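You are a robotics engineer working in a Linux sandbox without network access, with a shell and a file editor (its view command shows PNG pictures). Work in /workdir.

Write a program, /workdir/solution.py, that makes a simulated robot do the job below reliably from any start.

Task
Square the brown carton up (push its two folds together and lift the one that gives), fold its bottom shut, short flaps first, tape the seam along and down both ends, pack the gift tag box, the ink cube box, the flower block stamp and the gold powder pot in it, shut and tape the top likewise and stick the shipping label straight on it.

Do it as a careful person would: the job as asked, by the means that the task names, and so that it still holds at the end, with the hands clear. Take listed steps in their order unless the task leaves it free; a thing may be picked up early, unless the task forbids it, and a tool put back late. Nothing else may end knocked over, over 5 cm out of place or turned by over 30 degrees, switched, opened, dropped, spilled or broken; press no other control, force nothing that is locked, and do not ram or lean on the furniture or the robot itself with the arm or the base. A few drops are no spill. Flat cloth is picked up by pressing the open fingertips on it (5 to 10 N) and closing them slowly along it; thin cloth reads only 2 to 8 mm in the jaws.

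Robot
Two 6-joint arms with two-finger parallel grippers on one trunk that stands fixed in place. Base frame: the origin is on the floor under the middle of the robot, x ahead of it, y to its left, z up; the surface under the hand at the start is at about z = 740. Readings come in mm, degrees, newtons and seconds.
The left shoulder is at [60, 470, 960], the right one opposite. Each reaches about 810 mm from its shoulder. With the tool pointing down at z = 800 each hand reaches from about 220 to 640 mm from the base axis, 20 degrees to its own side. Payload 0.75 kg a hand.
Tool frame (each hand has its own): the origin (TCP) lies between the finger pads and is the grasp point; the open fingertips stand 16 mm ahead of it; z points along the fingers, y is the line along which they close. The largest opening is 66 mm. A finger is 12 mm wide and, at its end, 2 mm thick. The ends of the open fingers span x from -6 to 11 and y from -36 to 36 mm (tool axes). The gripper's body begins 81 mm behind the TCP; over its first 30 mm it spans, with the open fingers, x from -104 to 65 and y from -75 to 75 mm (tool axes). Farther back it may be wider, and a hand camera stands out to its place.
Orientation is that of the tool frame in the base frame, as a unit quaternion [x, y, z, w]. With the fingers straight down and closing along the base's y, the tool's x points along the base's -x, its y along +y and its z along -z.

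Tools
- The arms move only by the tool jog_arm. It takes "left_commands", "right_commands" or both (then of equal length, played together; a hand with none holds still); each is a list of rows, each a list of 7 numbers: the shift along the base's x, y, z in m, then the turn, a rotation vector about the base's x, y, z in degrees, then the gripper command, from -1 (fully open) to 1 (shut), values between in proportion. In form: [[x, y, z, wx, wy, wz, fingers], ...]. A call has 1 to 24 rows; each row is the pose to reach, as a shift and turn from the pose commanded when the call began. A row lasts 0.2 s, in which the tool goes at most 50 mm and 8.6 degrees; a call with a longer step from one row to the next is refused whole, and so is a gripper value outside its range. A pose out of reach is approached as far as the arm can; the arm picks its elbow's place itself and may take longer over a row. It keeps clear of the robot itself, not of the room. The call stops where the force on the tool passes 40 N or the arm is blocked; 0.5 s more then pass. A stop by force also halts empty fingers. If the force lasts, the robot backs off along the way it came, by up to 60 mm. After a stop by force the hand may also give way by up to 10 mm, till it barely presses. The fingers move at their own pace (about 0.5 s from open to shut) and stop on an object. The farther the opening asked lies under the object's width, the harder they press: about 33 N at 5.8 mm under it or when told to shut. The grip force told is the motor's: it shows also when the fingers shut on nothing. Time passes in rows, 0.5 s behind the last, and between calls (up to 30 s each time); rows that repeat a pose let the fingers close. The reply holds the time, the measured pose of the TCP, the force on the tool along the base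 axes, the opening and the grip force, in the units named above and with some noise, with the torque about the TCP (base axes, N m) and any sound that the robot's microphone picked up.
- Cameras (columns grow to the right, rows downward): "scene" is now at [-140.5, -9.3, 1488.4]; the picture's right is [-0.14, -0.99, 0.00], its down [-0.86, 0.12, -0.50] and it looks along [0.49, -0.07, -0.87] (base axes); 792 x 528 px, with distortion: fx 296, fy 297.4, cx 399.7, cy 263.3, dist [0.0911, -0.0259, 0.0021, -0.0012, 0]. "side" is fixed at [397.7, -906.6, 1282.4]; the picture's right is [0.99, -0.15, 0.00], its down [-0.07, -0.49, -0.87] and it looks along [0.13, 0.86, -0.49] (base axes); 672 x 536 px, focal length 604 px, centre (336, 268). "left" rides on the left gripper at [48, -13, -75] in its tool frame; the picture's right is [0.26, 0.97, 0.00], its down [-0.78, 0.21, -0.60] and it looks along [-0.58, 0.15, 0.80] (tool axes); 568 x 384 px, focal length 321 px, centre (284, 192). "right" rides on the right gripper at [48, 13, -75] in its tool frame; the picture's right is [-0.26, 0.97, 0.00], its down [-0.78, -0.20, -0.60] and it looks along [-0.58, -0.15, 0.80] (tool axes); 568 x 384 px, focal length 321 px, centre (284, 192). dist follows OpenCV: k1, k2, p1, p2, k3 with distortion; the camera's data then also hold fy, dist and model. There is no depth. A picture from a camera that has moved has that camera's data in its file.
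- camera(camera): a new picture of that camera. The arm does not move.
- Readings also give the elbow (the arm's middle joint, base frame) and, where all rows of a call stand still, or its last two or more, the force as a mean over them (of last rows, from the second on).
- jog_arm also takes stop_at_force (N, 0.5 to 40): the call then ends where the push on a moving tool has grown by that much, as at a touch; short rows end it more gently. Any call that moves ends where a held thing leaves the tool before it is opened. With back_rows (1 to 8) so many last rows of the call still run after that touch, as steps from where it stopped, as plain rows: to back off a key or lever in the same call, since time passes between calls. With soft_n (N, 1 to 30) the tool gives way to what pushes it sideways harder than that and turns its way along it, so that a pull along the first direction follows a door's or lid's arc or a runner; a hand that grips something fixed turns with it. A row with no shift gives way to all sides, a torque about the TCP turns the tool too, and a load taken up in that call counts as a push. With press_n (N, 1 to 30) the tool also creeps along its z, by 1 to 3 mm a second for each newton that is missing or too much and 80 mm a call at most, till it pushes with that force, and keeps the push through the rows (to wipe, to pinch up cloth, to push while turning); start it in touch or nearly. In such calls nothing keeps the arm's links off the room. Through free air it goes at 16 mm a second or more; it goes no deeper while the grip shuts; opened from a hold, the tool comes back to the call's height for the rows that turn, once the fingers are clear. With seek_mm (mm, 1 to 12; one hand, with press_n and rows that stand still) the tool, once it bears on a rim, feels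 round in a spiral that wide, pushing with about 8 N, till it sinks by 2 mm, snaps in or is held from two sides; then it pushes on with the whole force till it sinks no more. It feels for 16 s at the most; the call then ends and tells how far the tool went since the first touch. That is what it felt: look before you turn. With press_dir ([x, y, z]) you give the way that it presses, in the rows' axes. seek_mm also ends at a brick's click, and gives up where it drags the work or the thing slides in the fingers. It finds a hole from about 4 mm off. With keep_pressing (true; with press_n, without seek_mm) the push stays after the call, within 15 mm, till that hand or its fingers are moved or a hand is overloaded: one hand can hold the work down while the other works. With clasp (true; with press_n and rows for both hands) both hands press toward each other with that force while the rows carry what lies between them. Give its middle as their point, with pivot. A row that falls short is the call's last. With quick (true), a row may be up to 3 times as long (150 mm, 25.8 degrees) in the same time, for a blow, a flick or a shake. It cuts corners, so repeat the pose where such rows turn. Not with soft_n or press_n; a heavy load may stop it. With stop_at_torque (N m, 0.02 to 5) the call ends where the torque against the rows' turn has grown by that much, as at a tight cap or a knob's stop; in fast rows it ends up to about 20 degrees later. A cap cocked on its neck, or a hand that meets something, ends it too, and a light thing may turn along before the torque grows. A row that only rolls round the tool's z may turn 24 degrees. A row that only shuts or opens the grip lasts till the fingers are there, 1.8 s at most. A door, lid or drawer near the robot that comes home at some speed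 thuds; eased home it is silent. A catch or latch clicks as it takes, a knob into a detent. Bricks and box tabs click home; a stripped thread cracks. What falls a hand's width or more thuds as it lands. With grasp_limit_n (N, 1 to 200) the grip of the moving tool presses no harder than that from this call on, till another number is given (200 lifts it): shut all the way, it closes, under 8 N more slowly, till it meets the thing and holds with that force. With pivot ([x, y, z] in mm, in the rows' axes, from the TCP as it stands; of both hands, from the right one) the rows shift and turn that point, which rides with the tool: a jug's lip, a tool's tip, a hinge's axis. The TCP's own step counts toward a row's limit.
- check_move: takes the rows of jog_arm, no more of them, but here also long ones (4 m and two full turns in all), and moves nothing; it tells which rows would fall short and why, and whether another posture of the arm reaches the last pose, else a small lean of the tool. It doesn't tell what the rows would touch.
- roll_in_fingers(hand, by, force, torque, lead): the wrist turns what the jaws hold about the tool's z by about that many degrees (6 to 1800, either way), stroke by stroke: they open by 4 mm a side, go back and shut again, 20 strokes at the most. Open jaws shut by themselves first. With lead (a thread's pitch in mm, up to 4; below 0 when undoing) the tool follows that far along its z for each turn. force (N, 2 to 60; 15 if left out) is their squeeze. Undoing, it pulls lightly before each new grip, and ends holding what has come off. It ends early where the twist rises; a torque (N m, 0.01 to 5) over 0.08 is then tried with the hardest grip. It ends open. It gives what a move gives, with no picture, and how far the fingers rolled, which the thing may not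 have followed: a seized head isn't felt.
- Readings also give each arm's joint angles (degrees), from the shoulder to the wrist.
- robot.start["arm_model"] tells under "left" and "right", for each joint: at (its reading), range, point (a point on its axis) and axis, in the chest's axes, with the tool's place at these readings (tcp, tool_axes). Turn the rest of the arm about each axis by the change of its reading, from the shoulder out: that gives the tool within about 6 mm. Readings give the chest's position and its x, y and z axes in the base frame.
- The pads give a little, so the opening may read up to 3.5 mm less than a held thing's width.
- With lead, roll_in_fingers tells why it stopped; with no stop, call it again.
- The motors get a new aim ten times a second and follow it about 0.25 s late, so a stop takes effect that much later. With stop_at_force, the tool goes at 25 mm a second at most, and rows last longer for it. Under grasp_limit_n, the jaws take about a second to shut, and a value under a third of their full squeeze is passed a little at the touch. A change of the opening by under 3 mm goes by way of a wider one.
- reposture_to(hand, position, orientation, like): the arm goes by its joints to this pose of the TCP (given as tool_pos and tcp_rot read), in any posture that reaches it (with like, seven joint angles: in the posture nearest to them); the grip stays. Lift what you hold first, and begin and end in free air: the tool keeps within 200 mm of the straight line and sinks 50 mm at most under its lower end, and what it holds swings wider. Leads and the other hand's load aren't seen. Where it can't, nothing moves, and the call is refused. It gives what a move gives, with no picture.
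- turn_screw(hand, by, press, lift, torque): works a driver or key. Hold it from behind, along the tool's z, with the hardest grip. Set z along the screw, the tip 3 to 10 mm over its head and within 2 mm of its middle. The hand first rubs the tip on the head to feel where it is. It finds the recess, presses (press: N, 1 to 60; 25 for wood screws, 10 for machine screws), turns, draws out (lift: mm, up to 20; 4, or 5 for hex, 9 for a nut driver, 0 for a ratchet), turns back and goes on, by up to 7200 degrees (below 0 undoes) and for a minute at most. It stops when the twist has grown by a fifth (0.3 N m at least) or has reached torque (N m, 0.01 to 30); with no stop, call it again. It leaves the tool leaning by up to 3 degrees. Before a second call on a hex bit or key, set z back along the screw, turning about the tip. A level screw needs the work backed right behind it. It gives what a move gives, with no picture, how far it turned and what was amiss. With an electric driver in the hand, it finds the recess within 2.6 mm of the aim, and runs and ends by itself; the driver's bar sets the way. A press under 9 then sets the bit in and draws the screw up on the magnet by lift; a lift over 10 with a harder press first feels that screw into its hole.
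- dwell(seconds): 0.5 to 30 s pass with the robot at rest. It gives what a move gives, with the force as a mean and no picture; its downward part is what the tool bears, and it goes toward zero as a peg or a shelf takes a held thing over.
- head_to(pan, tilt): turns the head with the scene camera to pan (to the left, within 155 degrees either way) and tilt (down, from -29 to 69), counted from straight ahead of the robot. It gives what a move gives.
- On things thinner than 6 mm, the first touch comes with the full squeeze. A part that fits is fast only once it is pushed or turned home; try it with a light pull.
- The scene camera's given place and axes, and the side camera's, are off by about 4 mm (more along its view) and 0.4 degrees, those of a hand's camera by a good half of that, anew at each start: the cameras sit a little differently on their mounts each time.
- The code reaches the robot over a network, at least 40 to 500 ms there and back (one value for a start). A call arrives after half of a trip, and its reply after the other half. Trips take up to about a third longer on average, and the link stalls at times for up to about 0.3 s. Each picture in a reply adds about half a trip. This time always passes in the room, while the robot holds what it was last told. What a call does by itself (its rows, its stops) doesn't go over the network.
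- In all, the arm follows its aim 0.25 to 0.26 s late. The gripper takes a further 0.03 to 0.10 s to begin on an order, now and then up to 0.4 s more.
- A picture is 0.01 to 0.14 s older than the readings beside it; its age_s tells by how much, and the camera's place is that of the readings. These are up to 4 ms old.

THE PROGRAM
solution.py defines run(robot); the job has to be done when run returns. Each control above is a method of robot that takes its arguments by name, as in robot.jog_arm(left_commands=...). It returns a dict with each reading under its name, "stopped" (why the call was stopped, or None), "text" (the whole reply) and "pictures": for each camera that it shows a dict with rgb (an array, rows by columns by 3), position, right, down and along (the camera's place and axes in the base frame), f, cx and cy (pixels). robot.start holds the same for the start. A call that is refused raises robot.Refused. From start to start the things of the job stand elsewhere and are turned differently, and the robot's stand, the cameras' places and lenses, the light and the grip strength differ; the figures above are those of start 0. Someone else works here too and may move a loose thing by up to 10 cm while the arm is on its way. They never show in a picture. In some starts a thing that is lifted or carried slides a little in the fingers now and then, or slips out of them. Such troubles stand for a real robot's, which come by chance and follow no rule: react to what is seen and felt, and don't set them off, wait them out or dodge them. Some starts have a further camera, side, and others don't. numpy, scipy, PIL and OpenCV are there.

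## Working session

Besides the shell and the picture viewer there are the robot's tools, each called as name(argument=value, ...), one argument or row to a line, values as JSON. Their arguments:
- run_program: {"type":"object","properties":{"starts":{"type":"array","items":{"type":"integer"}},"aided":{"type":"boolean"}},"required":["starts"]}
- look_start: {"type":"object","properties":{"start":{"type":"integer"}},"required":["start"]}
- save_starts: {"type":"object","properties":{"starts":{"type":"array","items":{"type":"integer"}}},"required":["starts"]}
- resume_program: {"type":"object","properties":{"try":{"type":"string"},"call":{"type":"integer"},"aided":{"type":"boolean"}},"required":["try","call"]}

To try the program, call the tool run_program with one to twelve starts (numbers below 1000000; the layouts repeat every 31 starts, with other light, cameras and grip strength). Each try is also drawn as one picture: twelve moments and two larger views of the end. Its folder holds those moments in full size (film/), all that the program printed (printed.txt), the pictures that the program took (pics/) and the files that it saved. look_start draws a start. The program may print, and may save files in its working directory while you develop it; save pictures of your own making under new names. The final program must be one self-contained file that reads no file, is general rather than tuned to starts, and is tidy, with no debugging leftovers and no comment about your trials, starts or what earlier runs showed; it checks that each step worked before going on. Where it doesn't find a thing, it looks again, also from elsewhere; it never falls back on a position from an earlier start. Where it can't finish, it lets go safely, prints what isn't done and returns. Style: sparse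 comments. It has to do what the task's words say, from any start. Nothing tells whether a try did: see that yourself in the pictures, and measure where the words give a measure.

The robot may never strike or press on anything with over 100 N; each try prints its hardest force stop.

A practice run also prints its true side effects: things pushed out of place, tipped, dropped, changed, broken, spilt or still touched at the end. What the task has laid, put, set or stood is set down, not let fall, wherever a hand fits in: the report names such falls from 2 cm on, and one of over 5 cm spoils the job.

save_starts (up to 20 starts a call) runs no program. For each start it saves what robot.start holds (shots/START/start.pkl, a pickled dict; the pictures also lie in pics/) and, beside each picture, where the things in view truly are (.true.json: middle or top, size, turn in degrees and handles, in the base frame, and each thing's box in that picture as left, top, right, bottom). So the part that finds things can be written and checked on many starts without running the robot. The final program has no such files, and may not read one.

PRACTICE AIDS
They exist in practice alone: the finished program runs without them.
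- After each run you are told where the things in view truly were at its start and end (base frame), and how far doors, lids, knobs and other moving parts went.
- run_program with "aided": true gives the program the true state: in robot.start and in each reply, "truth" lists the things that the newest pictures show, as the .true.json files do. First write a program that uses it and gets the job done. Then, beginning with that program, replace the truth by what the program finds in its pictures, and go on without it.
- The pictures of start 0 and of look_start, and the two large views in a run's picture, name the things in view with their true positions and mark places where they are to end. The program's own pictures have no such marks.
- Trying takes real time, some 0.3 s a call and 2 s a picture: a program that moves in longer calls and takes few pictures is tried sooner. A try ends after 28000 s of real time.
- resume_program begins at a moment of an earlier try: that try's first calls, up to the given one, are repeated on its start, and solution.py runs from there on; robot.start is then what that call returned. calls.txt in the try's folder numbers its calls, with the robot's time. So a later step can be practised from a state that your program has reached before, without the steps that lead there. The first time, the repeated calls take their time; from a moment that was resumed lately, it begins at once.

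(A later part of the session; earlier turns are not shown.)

```bash
cd /workdir && cat src/c_space.py src/d_carton.py dev/devtools.py build.py dev/dry.py dev/off2.py last.sh
```

```text
# ---------------------------------------------------------------- keeping clear

def block(pose, low, high):
    """A box given by two corners in a frame, as (frame of its middle, half sizes)."""
    low, high = vec(*low), vec(*high)
    return Pose(pose((low + high) / 2), pose.R), np.abs(high - low) / 2


WORLD = Pose(np.zeros(3), np.eye(3))


def hand_balls(hand, width):
    """Balls (x, y, z, radius) in the tool frame that cover the fingers, then the rest of the hand."""
    balls = []
    for z in (13, 4, -8, -22, -38, -55, -72):
        radius = min(2.5 + (16 - z) * 0.16, 12)
        spread = min(6 + (16 - z) * 0.3, 27) - radius
        balls += [(1.5 + a * spread, b * (width / 2 + radius - 1), z, radius) for a in (-1, 1) for b in (-1, 1)]
    balls += [(x, y, -97, 16) for x in (-8, 10) for y in np.linspace(-61, 61, 7)]
    s = SIDE[hand]
    balls += [(52, 13 * s, -92, 15), (32, 13 * s, -100, 10), (-10, 0, -135, 29), (-5, 0, -168, 29), (0, 0, -200, 33),
              (-55, 0, -138, 17), (-88, -6, -126, 26), (-88, 6, -126, 26)]
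    return np.array(balls, float)


FINGER_BALLS = 28


def arm_balls(hand, q, local):
    tool, _, points = chain(hand, q)
    forearm = points[3] + np.linspace(0.12, 1, 9)[:, None] * (points[2] - points[3])
    return np.r_[tool(local[:, :3]), forearm], np.r_[local[:, 3], 38, 40, 38, np.full(6, 30.0)]


class Space:
    """What one arm, with what it carries, has to keep clear of."""

    def __init__(self, rig, hand, without=(), other=True, width=None):
        self.hand, arm = hand, rig[hand]
        self.local = hand_balls(hand, arm.width if width is None else width)
        if arm.cargo is not None:
            self.local = np.r_[self.local, arm.cargo]
        self.names, blocks = [], []
        for name, thing in rig.things.items():
            if name not in without:
                parts = thing if isinstance(thing, list) else thing.blocks()
                blocks += parts
                self.names += [name] * len(parts)
        self.axes = np.array([b.R for b, _ in blocks])
        self.middles = np.array([b.p @ b.R for b, _ in blocks])
        self.halves = np.array([half for _, half in blocks])
        self.other = None
        if other:
            mate = rig[HANDS[hand == "left"]]
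            local = hand_balls(mate.hand, mate.width)
            self.other = arm_balls(mate.hand, mate.q, local if mate.cargo is None else np.r_[local, mate.cargo])
            self.names.append("other arm")

    def gaps(self, q, first=0):
        """The distance to each obstacle, of the balls from first on."""
        centres, radii = (part[first:] for part in arm_balls(self.hand, q, self.local))
        out = np.abs(centres @ self.axes - self.middles[:, None]) - self.halves[:, None]
        gaps = (np.linalg.norm(np.maximum(out, 0), axis=2) + np.minimum(out.max(2), 0) - radii).min(1)
        if self.other is None:
            return gaps
        return np.r_[gaps, (cdist(centres, self.other[0]) - radii[:, None] - self.other[1]).min()]

    def route(self, start, goal, margin=25.0):
        """Joint angles to pass through; the margin shrinks near ends that are themselves close to something."""
        ends = [(q, self.gaps(q)) for q in (start, goal)]

        def free(a, b):
            way = joint_line(a, b, 14)
            for q in way[np.argsort(-np.arange(len(way)) * 0.618 % 1)]:
                need = np.min([g - 2 + 0.15 * np.abs((q - e) * LEVER).sum() for e, g in ends], axis=0)
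                if (self.gaps(q) < np.minimum(need, margin)).any():
                    return False
            return True

        if free(start, goal):
            return [goal]
        rng = np.random.default_rng(0)
        trees = [[[start]], [[goal]]]
        for _ in range(500):
            side = int(len(trees[0]) > len(trees[1])) if rng.random() < 0.7 else rng.integers(2)
            path = trees[side][rng.integers(len(trees[side]))]
            pose = forward(self.hand, path[-1])
            shift = (-pose.R[:, 2] * rng.uniform(0, 90) + EZ * rng.uniform(0, 90) + rng.normal(0, 20, 3)
                     + unit(SHOULDER[self.hand] - pose.p) * rng.uniform(0, 70))
            via = inverse(self.hand, pose + shift * rng.uniform(0.3, 1), path[-1])
            if via is not None and len(path) > 1 and rng.random() < 0.5:
                via[3:] += ((goal, start)[side] - via)[3:] * rng.random(3)
            if via is None or abs(via[4]) < 12 or not free(path[-1], via):
                continue
            trees[side].append(path + [via])
            for mate in sorted(trees[1 - side], key=lambda p: len(p) + rng.random())[:4] + trees[1 - side][-2:]:
                if free(via, mate[-1]):
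                    whole = path + [via] + mate[::-1]
                    whole = whole[::-1] if side else whole
                    short = [start]
                    while len(whole) > 1:
                        whole = whole[next(i for i in range(len(whole) - 1, 0, -1)
                                           if i == 1 or free(whole[0], whole[i])):]
                        short.append(whole[0])
                    return short[1:]
        raise Failed(f"no free way for the {self.hand} arm")


LEVER = vec(7, 6, 5, 2, 3, 1)


def joint_line(a, b, step):
    """Joint angles from a to b; where the wrist passes through straight, the other joints wait."""
    corners = [a, b]
    if a[4] * b[4] < 0:
        middle = a + (b - a) * a[4] / (a[4] - b[4])
        corners[1:1] = [middle + np.eye(6)[4] * 11 * np.sign(end[4]) for end in (a, b)]
    out = []
    for a, b in zip(corners, corners[1:]):
        count = int(max(np.abs((b - a) * LEVER).sum() / step, np.abs(b - a).max() / 8)) + 1
        out += [a + (b - a) * t for t in np.arange(1, count + 1) / count]
    return np.array(out)


def follow(hand, q, poses):
    """The joint angles along straight moves through poses, and the least room to limits and wrist flips."""
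    track, least = [q], room(q)
    for a, b in zip(poses, poses[1:]):
        far, angle = a.apart(b)
        count = int(max(far / 20, angle / 8)) + 1
        for t in np.arange(1, count + 1) / count:
            q = inverse(hand, a.towards(b, t), track[-1])
            if q is None:
                return track, -1
            least = min(least, room(q), 35 - np.abs(q - track[-1]).max(), abs(q[4]) + 2)
            track.append(q)
    return track, least


def posture_for(rig, hand, poses):
    """The posture in which to begin a run of poses, or None; of the roomy ones, the nearest."""
    rated = [(follow(hand, q, poses)[1], q) for q in postures(hand, poses[0])]
    rated = [(min(least, 15) - np.abs(q - rig[hand].q).sum() / 100, q) for least, q in rated if least > 1]
    return max(rated, key=lambda r: r[0])[1] if rated else None


def travel(rig, hand, *poses, grip=None, margin=25.0):
    """Goes through free air to the first pose, in a posture that suits the poses after it."""
    arm = rig[hand]
    goal = posture_for(rig, hand, poses)
    if goal is None:
        raise Failed(f"the {hand} arm does not reach {np.round(poses[0].p)}")
    grip = arm.grip if grip is None else grip
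    space = Space(rig, hand, width=max(arm.width, 33 * (1 - grip)))
    route = [arm.goal] + space.route(arm.goal, goal, margin)
    arm.trim = np.zeros(6)
    stopped = rig.play({hand: [(q, grip, NOTHING) for a, b in zip(route, route[1:]) for q in joint_line(a, b, 55)]}, 1)
    if not stopped and np.abs(arm.q - goal).max() > 20:
        stopped = rig.swing(hand, poses[0], goal)
    if stopped:
        raise Failed(f"the {hand} arm was stopped on its way: {stopped}")


# ---------------------------------------------------------------- the carton's shape

LENGTH, WIDTH, CARD, FLAP = 105.0, 75.0, 3.5, 75.0
SHORT, LONG = ((1, 0), (-1, 0)), ((0, 1), (0, -1))


def hinge_of(n):
    """Half the box's size along the wall's normal n, the hinge's height and half the flap's width."""
    return (LENGTH, 42.0, WIDTH - 3) if n[0] else (WIDTH, 46.0, LENGTH - 3)


class Carton:
    """The squared carton. Its frame has x along the seam and z towards the end being worked on."""

    def __init__(self, pose):
        self.pose = pose
        self.flaps = {(n, end): 0.0 for n in SHORT + LONG for end in (1, -1)}

    def flap(self, n, angle=None, end=1):
        """A flap's frame on its hinge: x runs out along the flap, z out of its outer face."""
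        angle = self.flaps[n, end] if angle is None else angle
        half, height, _ = hinge_of(n)
        out, up = vec(*n, 0), EZ * end
        along, normal = up * cos(angle) - out * sin(angle), out * cos(angle) + up * sin(angle)
        return self.pose @ Pose(out * half + up * height, np.column_stack([along, np.cross(normal, along), normal]))

    def blocks(self):
        parts = []
        for n in SHORT + LONG:
            _, height, half = hinge_of(n)
            parts.append(block(self.flap(n, 0), (-2 * height, -half - 5, 0), (0, half + 5, CARD)))
            parts += [block(self.flap(n, end=end), (0, -half, 0), (FLAP, half, CARD)) for end in (1, -1)]
        return parts


# ---- development only
import pickle, json, time, base64, traceback
np.set_printoptions(precision=1, suppress=True, linewidth=170)
_T0 = time.time()
class DEV: calls=0; t=0; truth={}; n=0; robot=None
def log(*a):
    with open('log.txt', 'a') as f: print(f'[{DEV.calls} {DEV.t:.0f}s]', *a, file=f)
_call = Rig.call
def _dcall(self, name, **args):
    try: r = _call(self, name, **args)
    except Exception as e:
        log('REFUSED', name, e); raise
    if name != 'check_move': DEV.calls += 1
    DEV.t = r.get('t', DEV.t)
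    if r.get('truth') is not None: DEV.truth = {t['name'].replace('brown carton ', ''): t for t in r['truth']}
    if name != 'camera':
        for l in r['text'].split('\n'):
            k = l.split(':')[0]
            if not (k.startswith(('left_', 'right_', 'chest', 'head pan')) or k == 't' or 'joints allow' in k): log('  text:', l[:260])
    return r
Rig.call = _dcall
_look = Rig.look
def _dlook(self, name):
    if DRY: return
    v = _look(self, name); w = copy.copy(v); del w.smooth, w.green
    d = dict(w.__dict__); d['pose'] = (v.pose.p, v.pose.R); d.pop('on_tool', None); d['truth'] = DEV.truth
    d['arms'] = {h: (self[h].pose.p, self[h].pose.R, self[h].width, self[h].q) for h in HANDS}
    if self.mat is not None: d['mat'] = (self.mat.p, self.mat.R)
    pickle.dump(d, open(f'v{DEV.calls:03d}_{name}.pkl', 'wb')); cv2.imwrite(f'v{DEV.calls:03d}_{name}.jpg', v.rgb[:, :, ::-1], [1, 92])
    return v
Rig.look = _dlook
def side(rig):
    try: p = rig.call('camera', camera='side')['pictures']['side']
    except Exception: return
    cv2.imwrite(f'v{DEV.calls:03d}_side.jpg', p['rgb'][:, :, ::-1], [1, 92])
def st(rig, h):
    a = rig[h]; return f"{h[0]} p{a.pose.p} err{a.pose.p-a.target.p} {turn_of(a.pose.R@a.target.R.T)} F{a.force} w{a.width}"
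def tr(*names):
    out = []
    for n, t in DEV.truth.items():
        if names and not any(k in n for k in names): continue
        out.append(f"{n}={t['now']:.0f}" if 'now' in t else f"{n}@{t.get('centre', t.get('top'))} y{t.get('yaw')} t{t.get('tilt')}")
    return '; '.join(out)
def enc(o):
    if isinstance(o, np.ndarray): return {'__a': o.tolist()}
    if isinstance(o, (np.floating, np.integer, np.bool_)): return o.item()
    if isinstance(o, dict): return {'__d': [[k, enc(v)] for k, v in o.items()]}
    if isinstance(o, tuple): return {'__t': [enc(v) for v in o]}
    if isinstance(o, list): return [enc(v) for v in o]
    if o is DEV.robot: return {'__r': 0}
    if isinstance(o, View): return None
    if hasattr(o, '__dict__'): return {'__o': type(o).__name__, 'v': enc(o.__dict__)}
    return o
def tup(k): return tuple(map(tup,k)) if isinstance(k,list) else k
def dec(o):
    if isinstance(o, list): return [dec(v) for v in o]
    if not isinstance(o, dict): return o
    if '__a' in o: return np.array(o['__a'])
    if '__d' in o: return {tup(k): dec(v) for k, v in o['__d']}
    if '__t' in o: return tuple(dec(v) for v in o['__t'])
    if '__r' in o: return DEV.robot
    x = object.__new__(globals()[o['__o']]); x.__dict__.update(dec(o['v']))
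    if o['__o']=='Arm': x.__dict__.setdefault('push',NOTHING); x.__dict__.setdefault('contact',TIP); x.__dict__.setdefault('cargo',None)
    if o['__o']=='Rig': x.__dict__.setdefault('things',{})
    return x
def ckpt(name, state):
    json.dump({'calls': DEV.calls, 't': DEV.t, 'state': enc(state)}, open(f'ck_{name}.json', 'w')); log('CKPT', name, 'real', round(time.time() - _T0))
def restore(robot):
    DEV.robot = robot
    if RESUME is None: return None
    r = json.loads(RESUME); DEV.calls, DEV.t = r['calls'], r['t']; S=dec(r['state'])
    if 'box' in S and 'rig' in S: S['rig'].things['carton']=S['box']
    return S
def tip(p,R): return Pose(vec(*p)-R@vec(2.5,0,16),R)
ROLLER_=vec(231,-32,0)
def gunpose(roller,az,e):
    R=rz(az)@ry(e)@rx(90); return Pose(vec(*roller)-R@ROLLER_,R)
def gun(): return str([(n,t.get('centre'),t.get('yaw'),t.get('tilt'),t.get('handles'),t.get('size')) for n,t in DEV.truth.items() if 'tape' in n])
def truegun():
    t=DEV.truth['teal tape gun']; return vec(*t['handles'][0]),vec(*t['centre']),t['yaw'],t['tilt']
def tipf(p,R,f=0): return Pose(vec(*p)-R@vec(2.5,34*f,16),R)
def er(rig,h):
    a=rig[h]; return f"{h[0]}e{a.pose.p-a.target.p} F{np.round(a.force).astype(int)}"
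def angs():
    T=DEV.truth; g=lambda n: f"{T[n]['now']:.0f}" if n in T else '?'
    c=T.get('brown carton')
    return f"th{g('left wall')} B[{' '.join(g(k+' bottom flap') for k in ('left','right','front','back'))}] T[{' '.join(g(k+' top flap') for k in ('left','right','front','back'))}] "+(f"{[int(v) for v in c['centre']]} y{c['yaw']:.0f} t{c['tilt']}" if c else '')
def shot(rig,tag=''):
    side(rig); log(tag,angs(),'|',er(rig,'left'),er(rig,'right'))
REC=[]
_upd=Arm.update
def _dupd(self,r):
    _upd(self,r); self.torque=np.array(r[self.hand+'_ft_torque'],float)
Arm.update=_dupd
def rec(rig):
    for h in HANDS:
        a=rig[h]; qc=inverse(h,a.command,a.q_read); qr=inverse(h,a.read,a.q_read)
        if qc is not None and qr is not None: REC.append((h,qc,qr,a.force,a.torque))
    pickle.dump(REC,open('rec.pkl','wb'))
def best(h,*poses):
    out=[]
    for q0 in postures(h,poses[0]):
        q=q0; m=room(q)
        for a,b in zip(poses,poses[1:]):
            for t in np.linspace(0,1,7)[1:]:
                ps=postures(h,a.towards(b,t))
                if not ps: m=-99; break
                n=min(ps,key=lambda x:np.abs(x-q).sum()); m=min(m,room(n),40-np.abs(n-q).max()); q=n
        out.append((m,q0))
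    m,q=max(out,key=lambda o:o[0]); log('best',h,round(m),q); return q
def angs():
    T=DEV.truth; g=lambda n: f"{T[n]['now']:.0f}" if n in T else '?'
    c=T.get('brown carton'); th=[T[n]['now'] for n in ('left wall','right wall') if n in T]+[180-T[n]['now'] for n in ('back wall',) if n in T]
    return f"th{round(th[0]) if th else '?'} B[{' '.join(g(k+' bottom flap') for k in ('left','right','front','back'))}] T[{' '.join(g(k+' top flap') for k in ('left','right','front','back'))}] "+(f"{[int(v) for v in c['centre']]} y{c['yaw']:.0f} t{c['tilt']}" if c else '')
def shot2(rig,tag=''):
    rig.look('scene'); T=DEV.truth; side(rig); DEV.truth={**T,**DEV.truth}; log(tag,angs(),'|',er(rig,'left'),er(rig,'right'))
def truebox():
    """box frame from truth of the walls' flaps (Z towards the bottom)"""
    T=DEV.truth; P=[];Q=[]
    for n,q in (('brown carton',(0,-76.7,0)),('back wall',(0,76.7,0)),('left wall',(-106.7,0,0)),('right wall',(106.7,0,0))):
        if n in T: P.append(T[n]['centre']); Q.append(q)
    for e,s in (('bottom',1),('top',-1)):
        for n,q in (('front',(0,-75,46*s)),('back',(0,75,46*s)),('left',(-105,0,42*s)),('right',(105,0,42*s))):
            if f'{n} {e} flap' in T: P.append(T[f'{n} {e} flap']['pivot']); Q.append(q)
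    P,Q=np.array(P,float),np.array(Q,float); u,_,v=np.linalg.svd((P-P.mean(0)).T@(Q-Q.mean(0))); R=u@np.diag([1,1,np.linalg.det(u@v)])@v
    return Pose(P.mean(0)-R@Q.mean(0),R)
def shot2(rig,tag=''):
    rig.look('scene'); T=DEV.truth; side(rig); DEV.truth={**T,**DEV.truth}; B=truebox()
    log(tag,angs().split('] [')[0],'box',B.p,f'y{B.yaw:.0f}',np.round(B.R[:,2],2).tolist(),'|',er(rig,'left'),er(rig,'right')); return B
def flap(U,n,a,r,s=0,d=5.5):
    """point on the outside of the flap with outward normal n (box axes, U upright)"""
    n=vec(*n,0); half,h=(105,42) if n[0] else (75,46)
    return U(n*half+EZ*h+(EZ*cos(a)-n*sin(a))*r+(n*cos(a)+EZ*sin(a))*d+np.cross(EZ,n)*s)
def upright(B): return Pose(B.p,rz(B.yaw))
def furnish(rig,gun=(479,-268,-7),feeder=(474,-449,-112),board=(412,348,177)):
    T=rig.things; m=rig.mat
    T['table']=[block(WORLD,(m.p[0]-215,-1200,600),(1400,1200,TABLE))]; T['platform']=[block(WORLD,(-300,-700,600),(175,700,835))]
    g=Pose((gun[0],gun[1],TABLE),rz(gun[2])); g=Pose(g(-93.5,-17.5,0),g.R)
    T['gun']=[block(g,(-65,-12,0),(70,12,45)),block(g,(70,-30,0),(180,80,58)),block(g,(180,-50,0),(243,0,56))]
    T['feeder']=[block(Pose((*feeder[:2],TABLE),rz(feeder[2])),(-60,-90,0),(60,60,76))]
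    T['goods']=[block(Pose((*board[:2],TABLE),rz(board[2])),(-70,-145,0),(70,145,8)),block(Pose((*board[:2],TABLE),rz(board[2])),(-55,-135,0),(55,135,49))]
    T['sheet']=[block(m,(215,-200,0),(420,200,60)),block(m,(270,-200,0),(420,200,140)),block(m,(325,-200,0),(420,200,230))]
NAMES={(1,0):'right',(-1,0):'left',(0,1):'back',(0,-1):'front'}
def see(rig,box,tag='',pic=True):
    """carton belief from truth (box.flip: top end is up)"""
    if DRY: return
    rig.look('scene'); T=DEV.truth
    if pic: side(rig); DEV.truth={**T,**DEV.truth}
    B=truebox(); flip=getattr(box,'flip',None)
    box.pose=B if flip is None else Pose(B.p,B.R@flip)
    for (n,end) in box.flaps:
        m=vec(*n,end) if flip is None else flip@vec(*n,end); k=f"{NAMES[round(m[0]),round(m[1])]} {'bottom' if m[2]>0 else 'top'} flap"
        if k in DEV.truth: box.flaps[n,end]=DEV.truth[k]['now']
    log(tag,angs().split('] [')[0],'box',box.pose.p,f'y{box.pose.yaw:.0f}',np.round(box.pose.R[:,2],2).tolist(),'|',er(rig,'left'),er(rig,'right'))
DRY=False
def edge_grip(box,n,end,angle,p=20,r=52,deep=12):
    F=box.flap(n,angle); inward=-end*box.pose.R[:,0]
    z=inward*cos(p)-F.R[:,0]*sin(p); y=np.cross(z,-F.R[:,0]*cos(p)-inward*sin(p))
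    return Pose(F(r,0,CARD/2)-inward*(102-deep),frame(z,y))
GUN_BALLS=np.array([(x,0,0,19) for x in range(-50,70,22)]+[(125+27*cos(a),25+27*sin(a),0,30) for a in range(0,360,45)]+[(185,0,0,26),(205,-24,-12,15),(205,-24,12,15)]+[(230,-37,z,12) for z in (-14,0,14)],float)
def gunerr(rig,hold,tag=''):
    """true gun against belief, in the believed gun frame"""
    if DRY: return
    side(rig)
    if 'teal tape gun' not in DEV.truth: rig.look('scene')
    t=DEV.truth.get('teal tape gun')
    if not t: log(tag,'no gun'); return
    g=rig['right'].pose@hold.inv(); h=g.local(t['handles'][0]); c=g.local(t['centre']); d=c-h
    log(tag,'handle',h,'droop',round(np.degrees(np.arctan2(d[2],d[0])),1),'swing',round(heading(d)-10.6,1),'w',rig['right'].width,angs().split('] T')[0],er(rig,'left'),er(rig,'right'))
def takegun(rig,S,X=52,dz=4,pitch=0,gun=(479,-268,-7)):
    R=rig['right']; G=Pose((*gun[:2],769),rz(gun[2])); G=Pose(G(-93.5,-17.5,0),G.R); hold=Pose((X,0,dz),ry(-pitch)@aim(180,90)); P=G@hold
    rig.go('right',P.ahead(-40),grip=opening(44)); rig.settle('right'); rig.go('right',P,speed=10); rig.jaws('right',SHUT,4)
    hold=S['hold']=G.inv()@R.pose; R.load=(0.4,hold.inv()(110,10,0)); R.cargo=np.c_[hold.inv()(GUN_BALLS[:,:3]),GUN_BALLS[:,3]]; rig.things.pop('gun',None)
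    return G,hold
def roll(rig,hold,U,tag='',pic=True):
    """believed and true roller place in the box frame (z from the top face)"""
    if DRY: return
    if pic: side(rig)
    g=rig['right'].pose@hold.inv(); p=U.local(g(ROLLER_))-EZ*49.5; t=DEV.truth.get('teal tape gun'); q=None
    if t and pic:
        h,c=vec(*t['handles'][0]),vec(*t['centre']); d=g.R.T@(c-h); Rg=g.R@ry(-np.degrees(np.arctan2(d[2],d[0])))@rz(heading(d)-10.6); q=U.local(c+Rg@(ROLLER_-vec(93.5,17.5,0)))-EZ*49.5
    b=DEV.truth.get('brown carton')
    log(tag,'roller',p,'true',q,'box',None if not b else U.local(b['centre'])+vec(0,76.7,0),angs().split('] T')[0][5:],'w',rig['right'].width,'F',np.round(U.R.T@rig['right'].force),np.round(rig['left'].force))
import sys,glob,json
# build.py exp.py [run ckpt] | final
src=''.join(open(f).read() for f in sorted(glob.glob('/workdir/src/*.py')))
if sys.argv[1]=='final': out=src.rstrip()+'\n'
else:
    res=None
    if len(sys.argv)>2:
        d=glob.glob(f'/workdir/runs/{sys.argv[2]}*')[0]; res=open(f'{d}/ck_{sys.argv[3]}.json').read(); j=json.loads(res)
        print('try',d.split('/')[-1],'call',j['calls'],'t',j['t'],[l.strip() for l in open(d+'/calls.txt') if l.split()[0]==str(j['calls'])])
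    out=src+f'RESUME={res!r}\n'+open('/workdir/dev/devtools.py').read()+open(f'/workdir/dev/{sys.argv[1]}.py').read()
    out+='''
_run=run
def run(robot):
    try: _run(robot)
    except Exception as e:
        log('CRASH',repr(e),[f'{f.name}:{f.lineno}' for f in traceback.extract_tb(e.__traceback__)][1:])
'''
compile(out,'s','exec'); open('/workdir/solution.py','w').write(out)
# dry run of solution.py: perfect robot, reports reach errors and clearances
import sys,os,tempfile
src=open('/workdir/solution.py').read(); os.chdir(tempfile.mkdtemp()); G={}; exec(compile(src,'solution.py','exec'),G); globals().update({k:v for k,v in G.items() if not k.startswith('__')})
G['DRY']=True; G['log']=lambda *a: print(*a); G['side']=lambda rig: None; G['ckpt']=lambda n,s: print('CKPT',n)
def where():
    f=sys._getframe(2); out=[]
    while f:
        if f.f_code.co_filename=='solution.py' and f.f_code.co_name not in ('move','go','jaws','settle','travel','play'): out.append(f'{f.f_code.co_name}:{f.f_lineno}')
        f=f.f_back
    return out[0] if out else '?'
def put(a,q,grip): a.goal=q; a.grip=grip; a.q_read=q-a.offset-FLEX*weight_torque(a.hand,q,a.load); a.read=forward(a.hand,a.q_read); a.width=33*(1-grip)
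def play(self,tracks,hold,**o):
    w=where(); worst={}; lim={h:(99,99,0) for h in tracks}
    for i in range(len(next(iter(tracks.values())))):
        for h in tracks:
            q=tracks[h][i][0]; lim[h]=(min(lim[h][0],room(q)),min(lim[h][1],abs(q[4])),max(lim[h][2],np.abs(q-self[h].goal).max())); put(self[h],q,tracks[h][i][1]); self[h].push=tracks[h][i][2]
        for h in tracks:
            s=Space(self,h)
            for n,g,gb in zip(s.names,s.gaps(self[h].goal),s.gaps(self[h].goal,FINGER_BALLS)):
                if n=='carton': g=gb
                worst[h[0],n]=min(worst.get((h[0],n),999),g)
    bad=[f'{h}:{n} {g:.0f}' for (h,n),g in worst.items() if g<12]+[f'{h[0]}:room {l[0]:.0f} q4 {l[1]:.0f} step {l[2]:.0f}' for h,l in lim.items() if l[0]<5 or l[1]<8 or l[2]>20]
    if bad: print(' ',w,'; '.join(bad))
def swing(self,hand,pose,near=None):
    q=self.solve(hand,pose,near); a=self[hand]; q0=a.goal; print(' ',where(),'swing',hand,q0.round(),q.round())
    for t in np.linspace(0,1,12): put(a,q0+(q-q0)*t,a.grip)
Rig.play=play; Rig.swing=swing; Rig.call=lambda self,name,**k: {'stopped':None}
t=time.time(); G['run'](None); print('dry ok',round(time.time()-t,1),'s')
import sys; sys.path.append('/workdir')
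import glob,sys,time
src=''.join(open(f).read() for f in sorted(glob.glob('/workdir/src/*.py')))+'RESUME=None\n'+open('/workdir/dev/devtools.py').read()
exec(compile(src,'lib','exec')); DRY=True
#!/bin/bash
# last.sh [cols scale crop] : log and side montage of newest run
D=$(ls -d /workdir/runs/* | tail -1); echo $D $(date +%T); cut -c1-${W:-260} $D/log.txt; tail -4 $D/printed.txt 2>/dev/null
rm -f /workdir/v/a.png; F=$(ls $D/v*_${CAM:-side}.jpg 2>/dev/null); [ -n "$F" ] && python3 /workdir/mont.py /workdir/v/a.png ${1:-4} ${2:-0.8} $3 $F
```

```bash
cd /workdir && for f in g1 f6 f7 f8 f9 f10 f12 f14 f15; do echo "#### $f"; cat dev/$f.py; done
```

```text
#### g1
def run(robot):
    restore(robot); rig=Rig(robot); T={t['name']:t for t in robot.start['truth']}
    fit=calibrate(rig); log('cal',fit.count('left'),fit.count('right'),rig['left'].offset,rig['right'].offset,rig.mat.p,rig.mat.yaw)
    ckpt('cal',{'rig':rig}); rig.look('scene'); T.update(DEV.truth)
    for h,spot,yaw in (('right',vec(*T['teal tape gun']['centre']),20),('right',vec(*T['shipping label']['centre']),10),('left',vec(*T['order board']['centre']),0)):
        for p in (90,75):
            P=survey_pose(h,spot,yaw,p,0,300)
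            if inverse(h,P) is not None: rig.swing(h,P); rig.look(h); break
    rig.look('scene')
#### f6
def run(robot):
    S=restore(robot); rig=S['rig']; F=S['F']
    pin=lambda y,z: F@tipf((28,y,z),aim(85,50,90))
    def cr(a,push,pitch=75,low=0,s=0,y=-85):
        return F@tipf((105+s+147*cos(a)-push,y,3+150*sin(a)-low),aim(180,pitch,90),-1)
    rig.swing('left',pin(-140,60)); rig.swing('right',cr(0,-14)+EZ*90)
    rig.move({'left':(pin(-140,7.5),SHUT),'right':cr(0,-14)},speed=15); rig.settle(*HANDS,within=1)
    rig.go('left',pin(-112,7.5),speed=6)
    rig.go('left',pin(-112,4),push=-EZ*12,speed=4); shot(rig)
    u=-F.R[:,0]*6
    rig.go('right',cr(0,0),push=u,speed=4); shot(rig)
    for a in (10,20,30,45):
        rig.go('right',cr(a,0),push=u,speed=8); shot(rig,a)
        if DEV.truth['left wall']['now']<4: return
    ckpt('pin',S)
    rig.go('right',cr(25,2),cr(14,-4),cr(14,-20),cr(14,-20)+EZ*80,speed=12); shot(rig)
    rig.go('left',pin(-125,10),pin(-160,60)); shot(rig); rig.look('scene'); log(tr('brown','wall'))
    ckpt('free',S)
#### f7
def run(robot):
    S=restore(robot); rig=S['rig']; F=Pose((487,77,740),rz(-85))
    pin=lambda y,z: F@tipf((55,y,z),aim(80,42,90))
    def cr(a,push=0,pitch=75,low=0,y=-15):
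        return F@tipf((105+150*cos(a)-push+3*sin(a),y,-2+150*sin(a)-low),aim(180,pitch,90),-1)
    rig.move({'left':pin(-135,12),'right':cr(14,-12)+EZ*30},{'left':pin(-102,11),'right':cr(14,-12)},speed=15)
    rig.go('left',pin(-102,5),push=-EZ*12,speed=4); shot(rig)
    u=-F.R[:,0]
    rig.go('right',cr(14),push=u*6,speed=4)
    rig.go('right',cr(30),cr(45,0,72),push=u*5,speed=12); shot(rig)
    rig.go('right',cr(60,0,68,4),cr(75,0,64,10),cr(90,0,60,18),push=u*4,speed=12); shot(rig)
    rig.go('right',cr(90,0,60,34),push=u*3-EZ*10,speed=5); shot(rig)
    ckpt('sq',S)
    h=vec(-105,-42,80)
    at=lambda a,r,yaw,d=3: F@tipf(h+vec(r*sin(a)-d*cos(a),-r*cos(a)-d*sin(a),0),aim(yaw,15,0))
    rig.go('left',pin(-102,20),pin(-170,70)); shot(rig)
    rig.swing('left',at(-60,110,45)+EZ*20); rig.go('left',at(-25,58,45),speed=20); shot(rig)
    ckpt('ready',S)
    for a,y in ((15,45),(45,50),(70,60),(90,68),(105,75)):
        rig.go('left',at(a,58,y),speed=10); shot(rig,a)
    ckpt('in',S)
    rig.go('left',at(105,58,75).ahead(-90),speed=15); shot(rig)
    rig.call('dwell',seconds=5); shot(rig)
#### f8
def run(robot):
    S=restore(robot); rig=S['rig']; F=Pose((488,81,740),rz(-83))
    pin=lambda y,z: F@tipf((55,y,z),aim(80,42,90))
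    h=vec(-105,-42,85)
    at=lambda a,r,yaw,p,d=3: F@tipf(h+vec(r*sin(a)-d*cos(a),-r*cos(a)-d*sin(a),0),aim(yaw,p,0))
    rig.go('left',pin(-102,20),pin(-170,70),pin(-190,120)+vec(0,150,60))
    P=[at(-25,58,25,25),at(15,58,30,22),at(45,58,40,18),at(70,58,50,15),at(90,58,60,15),at(108,58,72,15)]
    up=P[0]+vec(-40,50,120)
    rig.swing('left',up,best('left',up,*P)); rig.go('left',P[0],speed=20); shot2(rig)
    ckpt('ready',S)
    for p in P[1:]:
        rig.go('left',p,speed=10); shot2(rig)
    ckpt('in',S)
    rig.go('left',P[-1].ahead(-90),speed=15); shot2(rig)
    rig.call('dwell',seconds=5); shot2(rig)
#### f9
def run(robot):
    S=restore(robot); rig=S['rig']; F=Pose((488,81,740),rz(-83))
    h=vec(-105,-42,85)
    at=lambda a,r,yaw,p,d=3: F@tipf(h+vec(r*sin(a)-d*cos(a),-r*cos(a)-d*sin(a),0),aim(yaw,p,0))
    rig.go('left',at(118,58,78,12),speed=10); shot2(rig)
    R=rig['right'].target
    rig.go('right',R+EZ*14,speed=4); shot2(rig)
    rig.go('right',R+F.R@vec(20,0,25),R+F.R@vec(60,0,80),speed=8); shot2(rig)
    rig.go('left',at(118,58,78,12).ahead(-25),speed=5); shot2(rig)
    rig.go('left',at(118,58,78,12).ahead(-110),speed=15); shot2(rig)
    rig.call('dwell',seconds=20); shot2(rig)
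    ckpt('lock',S)
#### f10
def run(robot):
    S=restore(robot); rig=S['rig']
    rig.go('right',rig['right'].target+vec(0,-100,40)); rig.swing('right',rest_pose('right'))
    B=shot2(rig); B=Pose((*B.p[:2],818.5),rz(B.yaw)@rx(90))
    B1=Pose((470,20,861),rz(-90))
    opts=[]
    for s in (1,-1):
        G=Pose((-5,76.7,108),frame((sin(45),0,-cos(45)),(0,s,0)))
        path=[B+EZ*25]+[Pose(B.p+(B1.p-B.p)*t+EZ*z,B.towards(B1,t).R) for t,z in ((.25,55),(.5,62),(.75,48),(1,22))]+[B1+EZ*2]
        P=[(B@G).ahead(-70),B@G]+[b@G for b in path]; q=best('left',*P); opts.append((np.abs(q-rig['left'].q).sum(),G,P,q))
    _,G,P,q=min(opts,key=lambda o:o[0])
    rig.go('left',rig['left'].target+vec(-20,30,70),grip=OPEN); rig.swing('left',P[0],q); rig.go('left',P[1],speed=15); rig.jaws('left',SHUT); shot2(rig)
    rig['left'].load=(0.1,vec(0,0,80))
    rig.go('left',P[2]); shot2(rig)
    rig.go('left',*P[3:5],speed=20); shot2(rig)
    rig.go('left',*P[5:7],speed=20); shot2(rig)
    rig.go('left',P[7],speed=6); shot2(rig); rig['left'].load=None
    rig.jaws('left',OPEN); shot2(rig)
    rig.go('left',P[7].ahead(-50),P[7].ahead(-50)+vec(-40,120,20)); shot2(rig)
    ckpt('up',S)
#### f12
def run(robot):
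    S=restore(robot); rig=S['rig']; L=rig['left']
    U=upright(truebox() if DEV.truth else shot2(rig)); G=U.inv()@L.target
    U=Pose((440,60,861),rz(-90)); rig.go('left',L.target+EZ*8,U@G+EZ*8,U@G,speed=12); U=upright(shot2(rig))
    sh=lambda a,r,p=30: tipf(flap(U,(1,0),a,r,0,8),aim(80,p,0))
    P=[sh(-20,60),sh(20,60),sh(50,55),sh(80,48),sh(102,44)]
    rig.swing('right',P[0]+vec(0,-30,60),best('right',*P)); rig.go('right',P[0],grip=SHUT); rig.go('right',*P[1:],speed=12); shot2(rig)
    rig.jaws('left',OPEN)
    A=lambda x,z: tipf(U(x,0,z),aim(0,90,0))
    rig.go('left',L.target.ahead(-45)); rig.go('left',L.target+vec(-30,40,40)); rig.swing('left',A(-30,140),best('left',A(-30,140),A(0,40))); U=upright(shot2(rig))
    ckpt('b',S)
    rig.go('left',A(-28,100)); rig.settle('left',within=1); rig.go('left',A(-22,75),A(-10,50),A(0,44),A(0,39),speed=8); shot2(rig)
    rig.go('right',sh(60,48),sh(60,48).ahead(-90),speed=15); U=upright(shot2(rig))
    ckpt('c',S)
    lo=lambda a,r,p=25,y=35: tipf(flap(U,(0,-1),a,r,20,7),aim(y,p,0))
    P=[lo(-20,68),lo(0,68),lo(20,62),lo(45,54)]
    rig.go('right',lo(-40,110)+vec(0,-80,0),P[0],by_joints=True); rig.go('right',P[1],speed=10); shot2(rig)
    rig.go('right',P[2],speed=8); shot2(rig)
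    rig.go('right',P[3],speed=8); shot2(rig)
    ckpt('d',S)
    rig.go('left',A(0,150),speed=15); shot2(rig)
    rig.go('left',A(-120,200)); rig.go('right',lo(70,50,30),lo(97,45,35),speed=8); shot2(rig)
    ckpt('e',S)
#### f14
def edge_grip(box,n,end,angle,p=20,r=52,deep=12):
    F=box.flap(n,angle); inward=-end*box.pose.R[:,0]
    z=inward*cos(p)-F.R[:,0]*sin(p); y=np.cross(z,-F.R[:,0]*cos(p)-inward*sin(p))
    return Pose(F(r,0,CARD/2)-inward*(102-deep),frame(z,y))
def run(robot):
    S=restore(robot); rig=S['rig']; L=rig['left']; R=rig['right']; furnish(rig)
    box=S['box']=rig.things['carton']=Carton(Pose((441.2,61.5,861),rz(-91))); box.flaps[(1,0),1]=box.flaps[(-1,0),1]=95
    U=box.pose; A=lambda x,z,p=90: tipf(U(x,0,z),aim(-1,90,0)).turned(rx(90-p),U(x,0,z))
    rig.go('left',A(1,36),speed=5); see(rig,box,pic=False)
    B=lambda a: edge_grip(box,(0,1),1,a); U=box.pose
    travel(rig,'right',B(0).ahead(-45),B(0),B(40),B(80),grip=opening(40)); rig.go('right',B(0),speed=12); rig.jaws('right',SHUT); see(rig,box); box.pose=U
    rig.go('right',B(15),B(30),B(42),speed=8,push=-EZ*3); see(rig,box); box.pose=U
    ckpt('d',S)
    rig.go('left',A(0,100),A(-20,135,100),A(-90,150,130),speed=15); see(rig,box); box.pose=U
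    rig.go('right',B(55),B(70),B(85),speed=8,push=-EZ*4); see(rig,box); V=box.pose
    C=lambda a: edge_grip(box,(0,-1),-1,a)
    travel(rig,'left',C(0).ahead(-45),C(0),C(40),C(80),grip=opening(40)); rig.go('left',C(0),speed=12); rig.jaws('left',SHUT); see(rig,box); box.pose=V
    rig.go('left',*[C(a) for a in (15,30,45,60,75,85)],speed=8,push=-EZ*3); see(rig,box); box.pose=V
    ckpt('e',S)
    rig.move(*[{'left':C(a),'right':B(a)} for a in (70,58,48)],speed=8); see(rig,box); box.pose=V
    rig.move({h:(None,opening(16)) for h in HANDS},hold=3); rig.move({'left':C(48).ahead(-70),'right':B(48).ahead(-70)},speed=10); see(rig,box)
    ckpt('f',S)
#### f15
def edge_grip(box,n,end,angle,p=20,r=52,deep=12):
    F=box.flap(n,angle); inward=-end*box.pose.R[:,0]
    z=inward*cos(p)-F.R[:,0]*sin(p); y=np.cross(z,-F.R[:,0]*cos(p)-inward*sin(p))
    return Pose(F(r,0,CARD/2)-inward*(102-deep),frame(z,y))
def run(robot):
    S=restore(robot); rig=S['rig']; L=rig['left']; R=rig['right']; furnish(rig)
    box=S['box']=rig.things['carton']; U=box.pose; B=lambda a: edge_grip(box,(0,1),1,a)
    rig.go('left',L.target+vec(-8,0,35),speed=12); see(rig,box); box.pose=U
    travel(rig,'left',edge_grip(box,(0,-1),-1,0).ahead(-60)); see(rig,box); box.pose=U
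    rig.go('right',B(55),B(70),B(85),speed=8,push=-EZ*4); see(rig,box); V=box.pose
    C=lambda a: edge_grip(box,(0,-1),-1,a)
    travel(rig,'left',C(0).ahead(-45),C(0),C(40),C(80),grip=opening(40)); rig.go('left',C(0),speed=12); rig.jaws('left',SHUT); see(rig,box); box.pose=V
    rig.go('left',*[C(a) for a in (15,30,45,60,75,85)],speed=8,push=-EZ*3); see(rig,box); box.pose=V
    ckpt('e',S)
    rig.move(*[{'left':C(a),'right':B(a)} for a in (70,58,48)],speed=8); see(rig,box); box.pose=V
    rig.move({h:(None,opening(16)) for h in HANDS},hold=3); rig.move({'left':C(48).ahead(-70),'right':B(48).ahead(-70)},speed=10); see(rig,box)
    ckpt('f',S)
```

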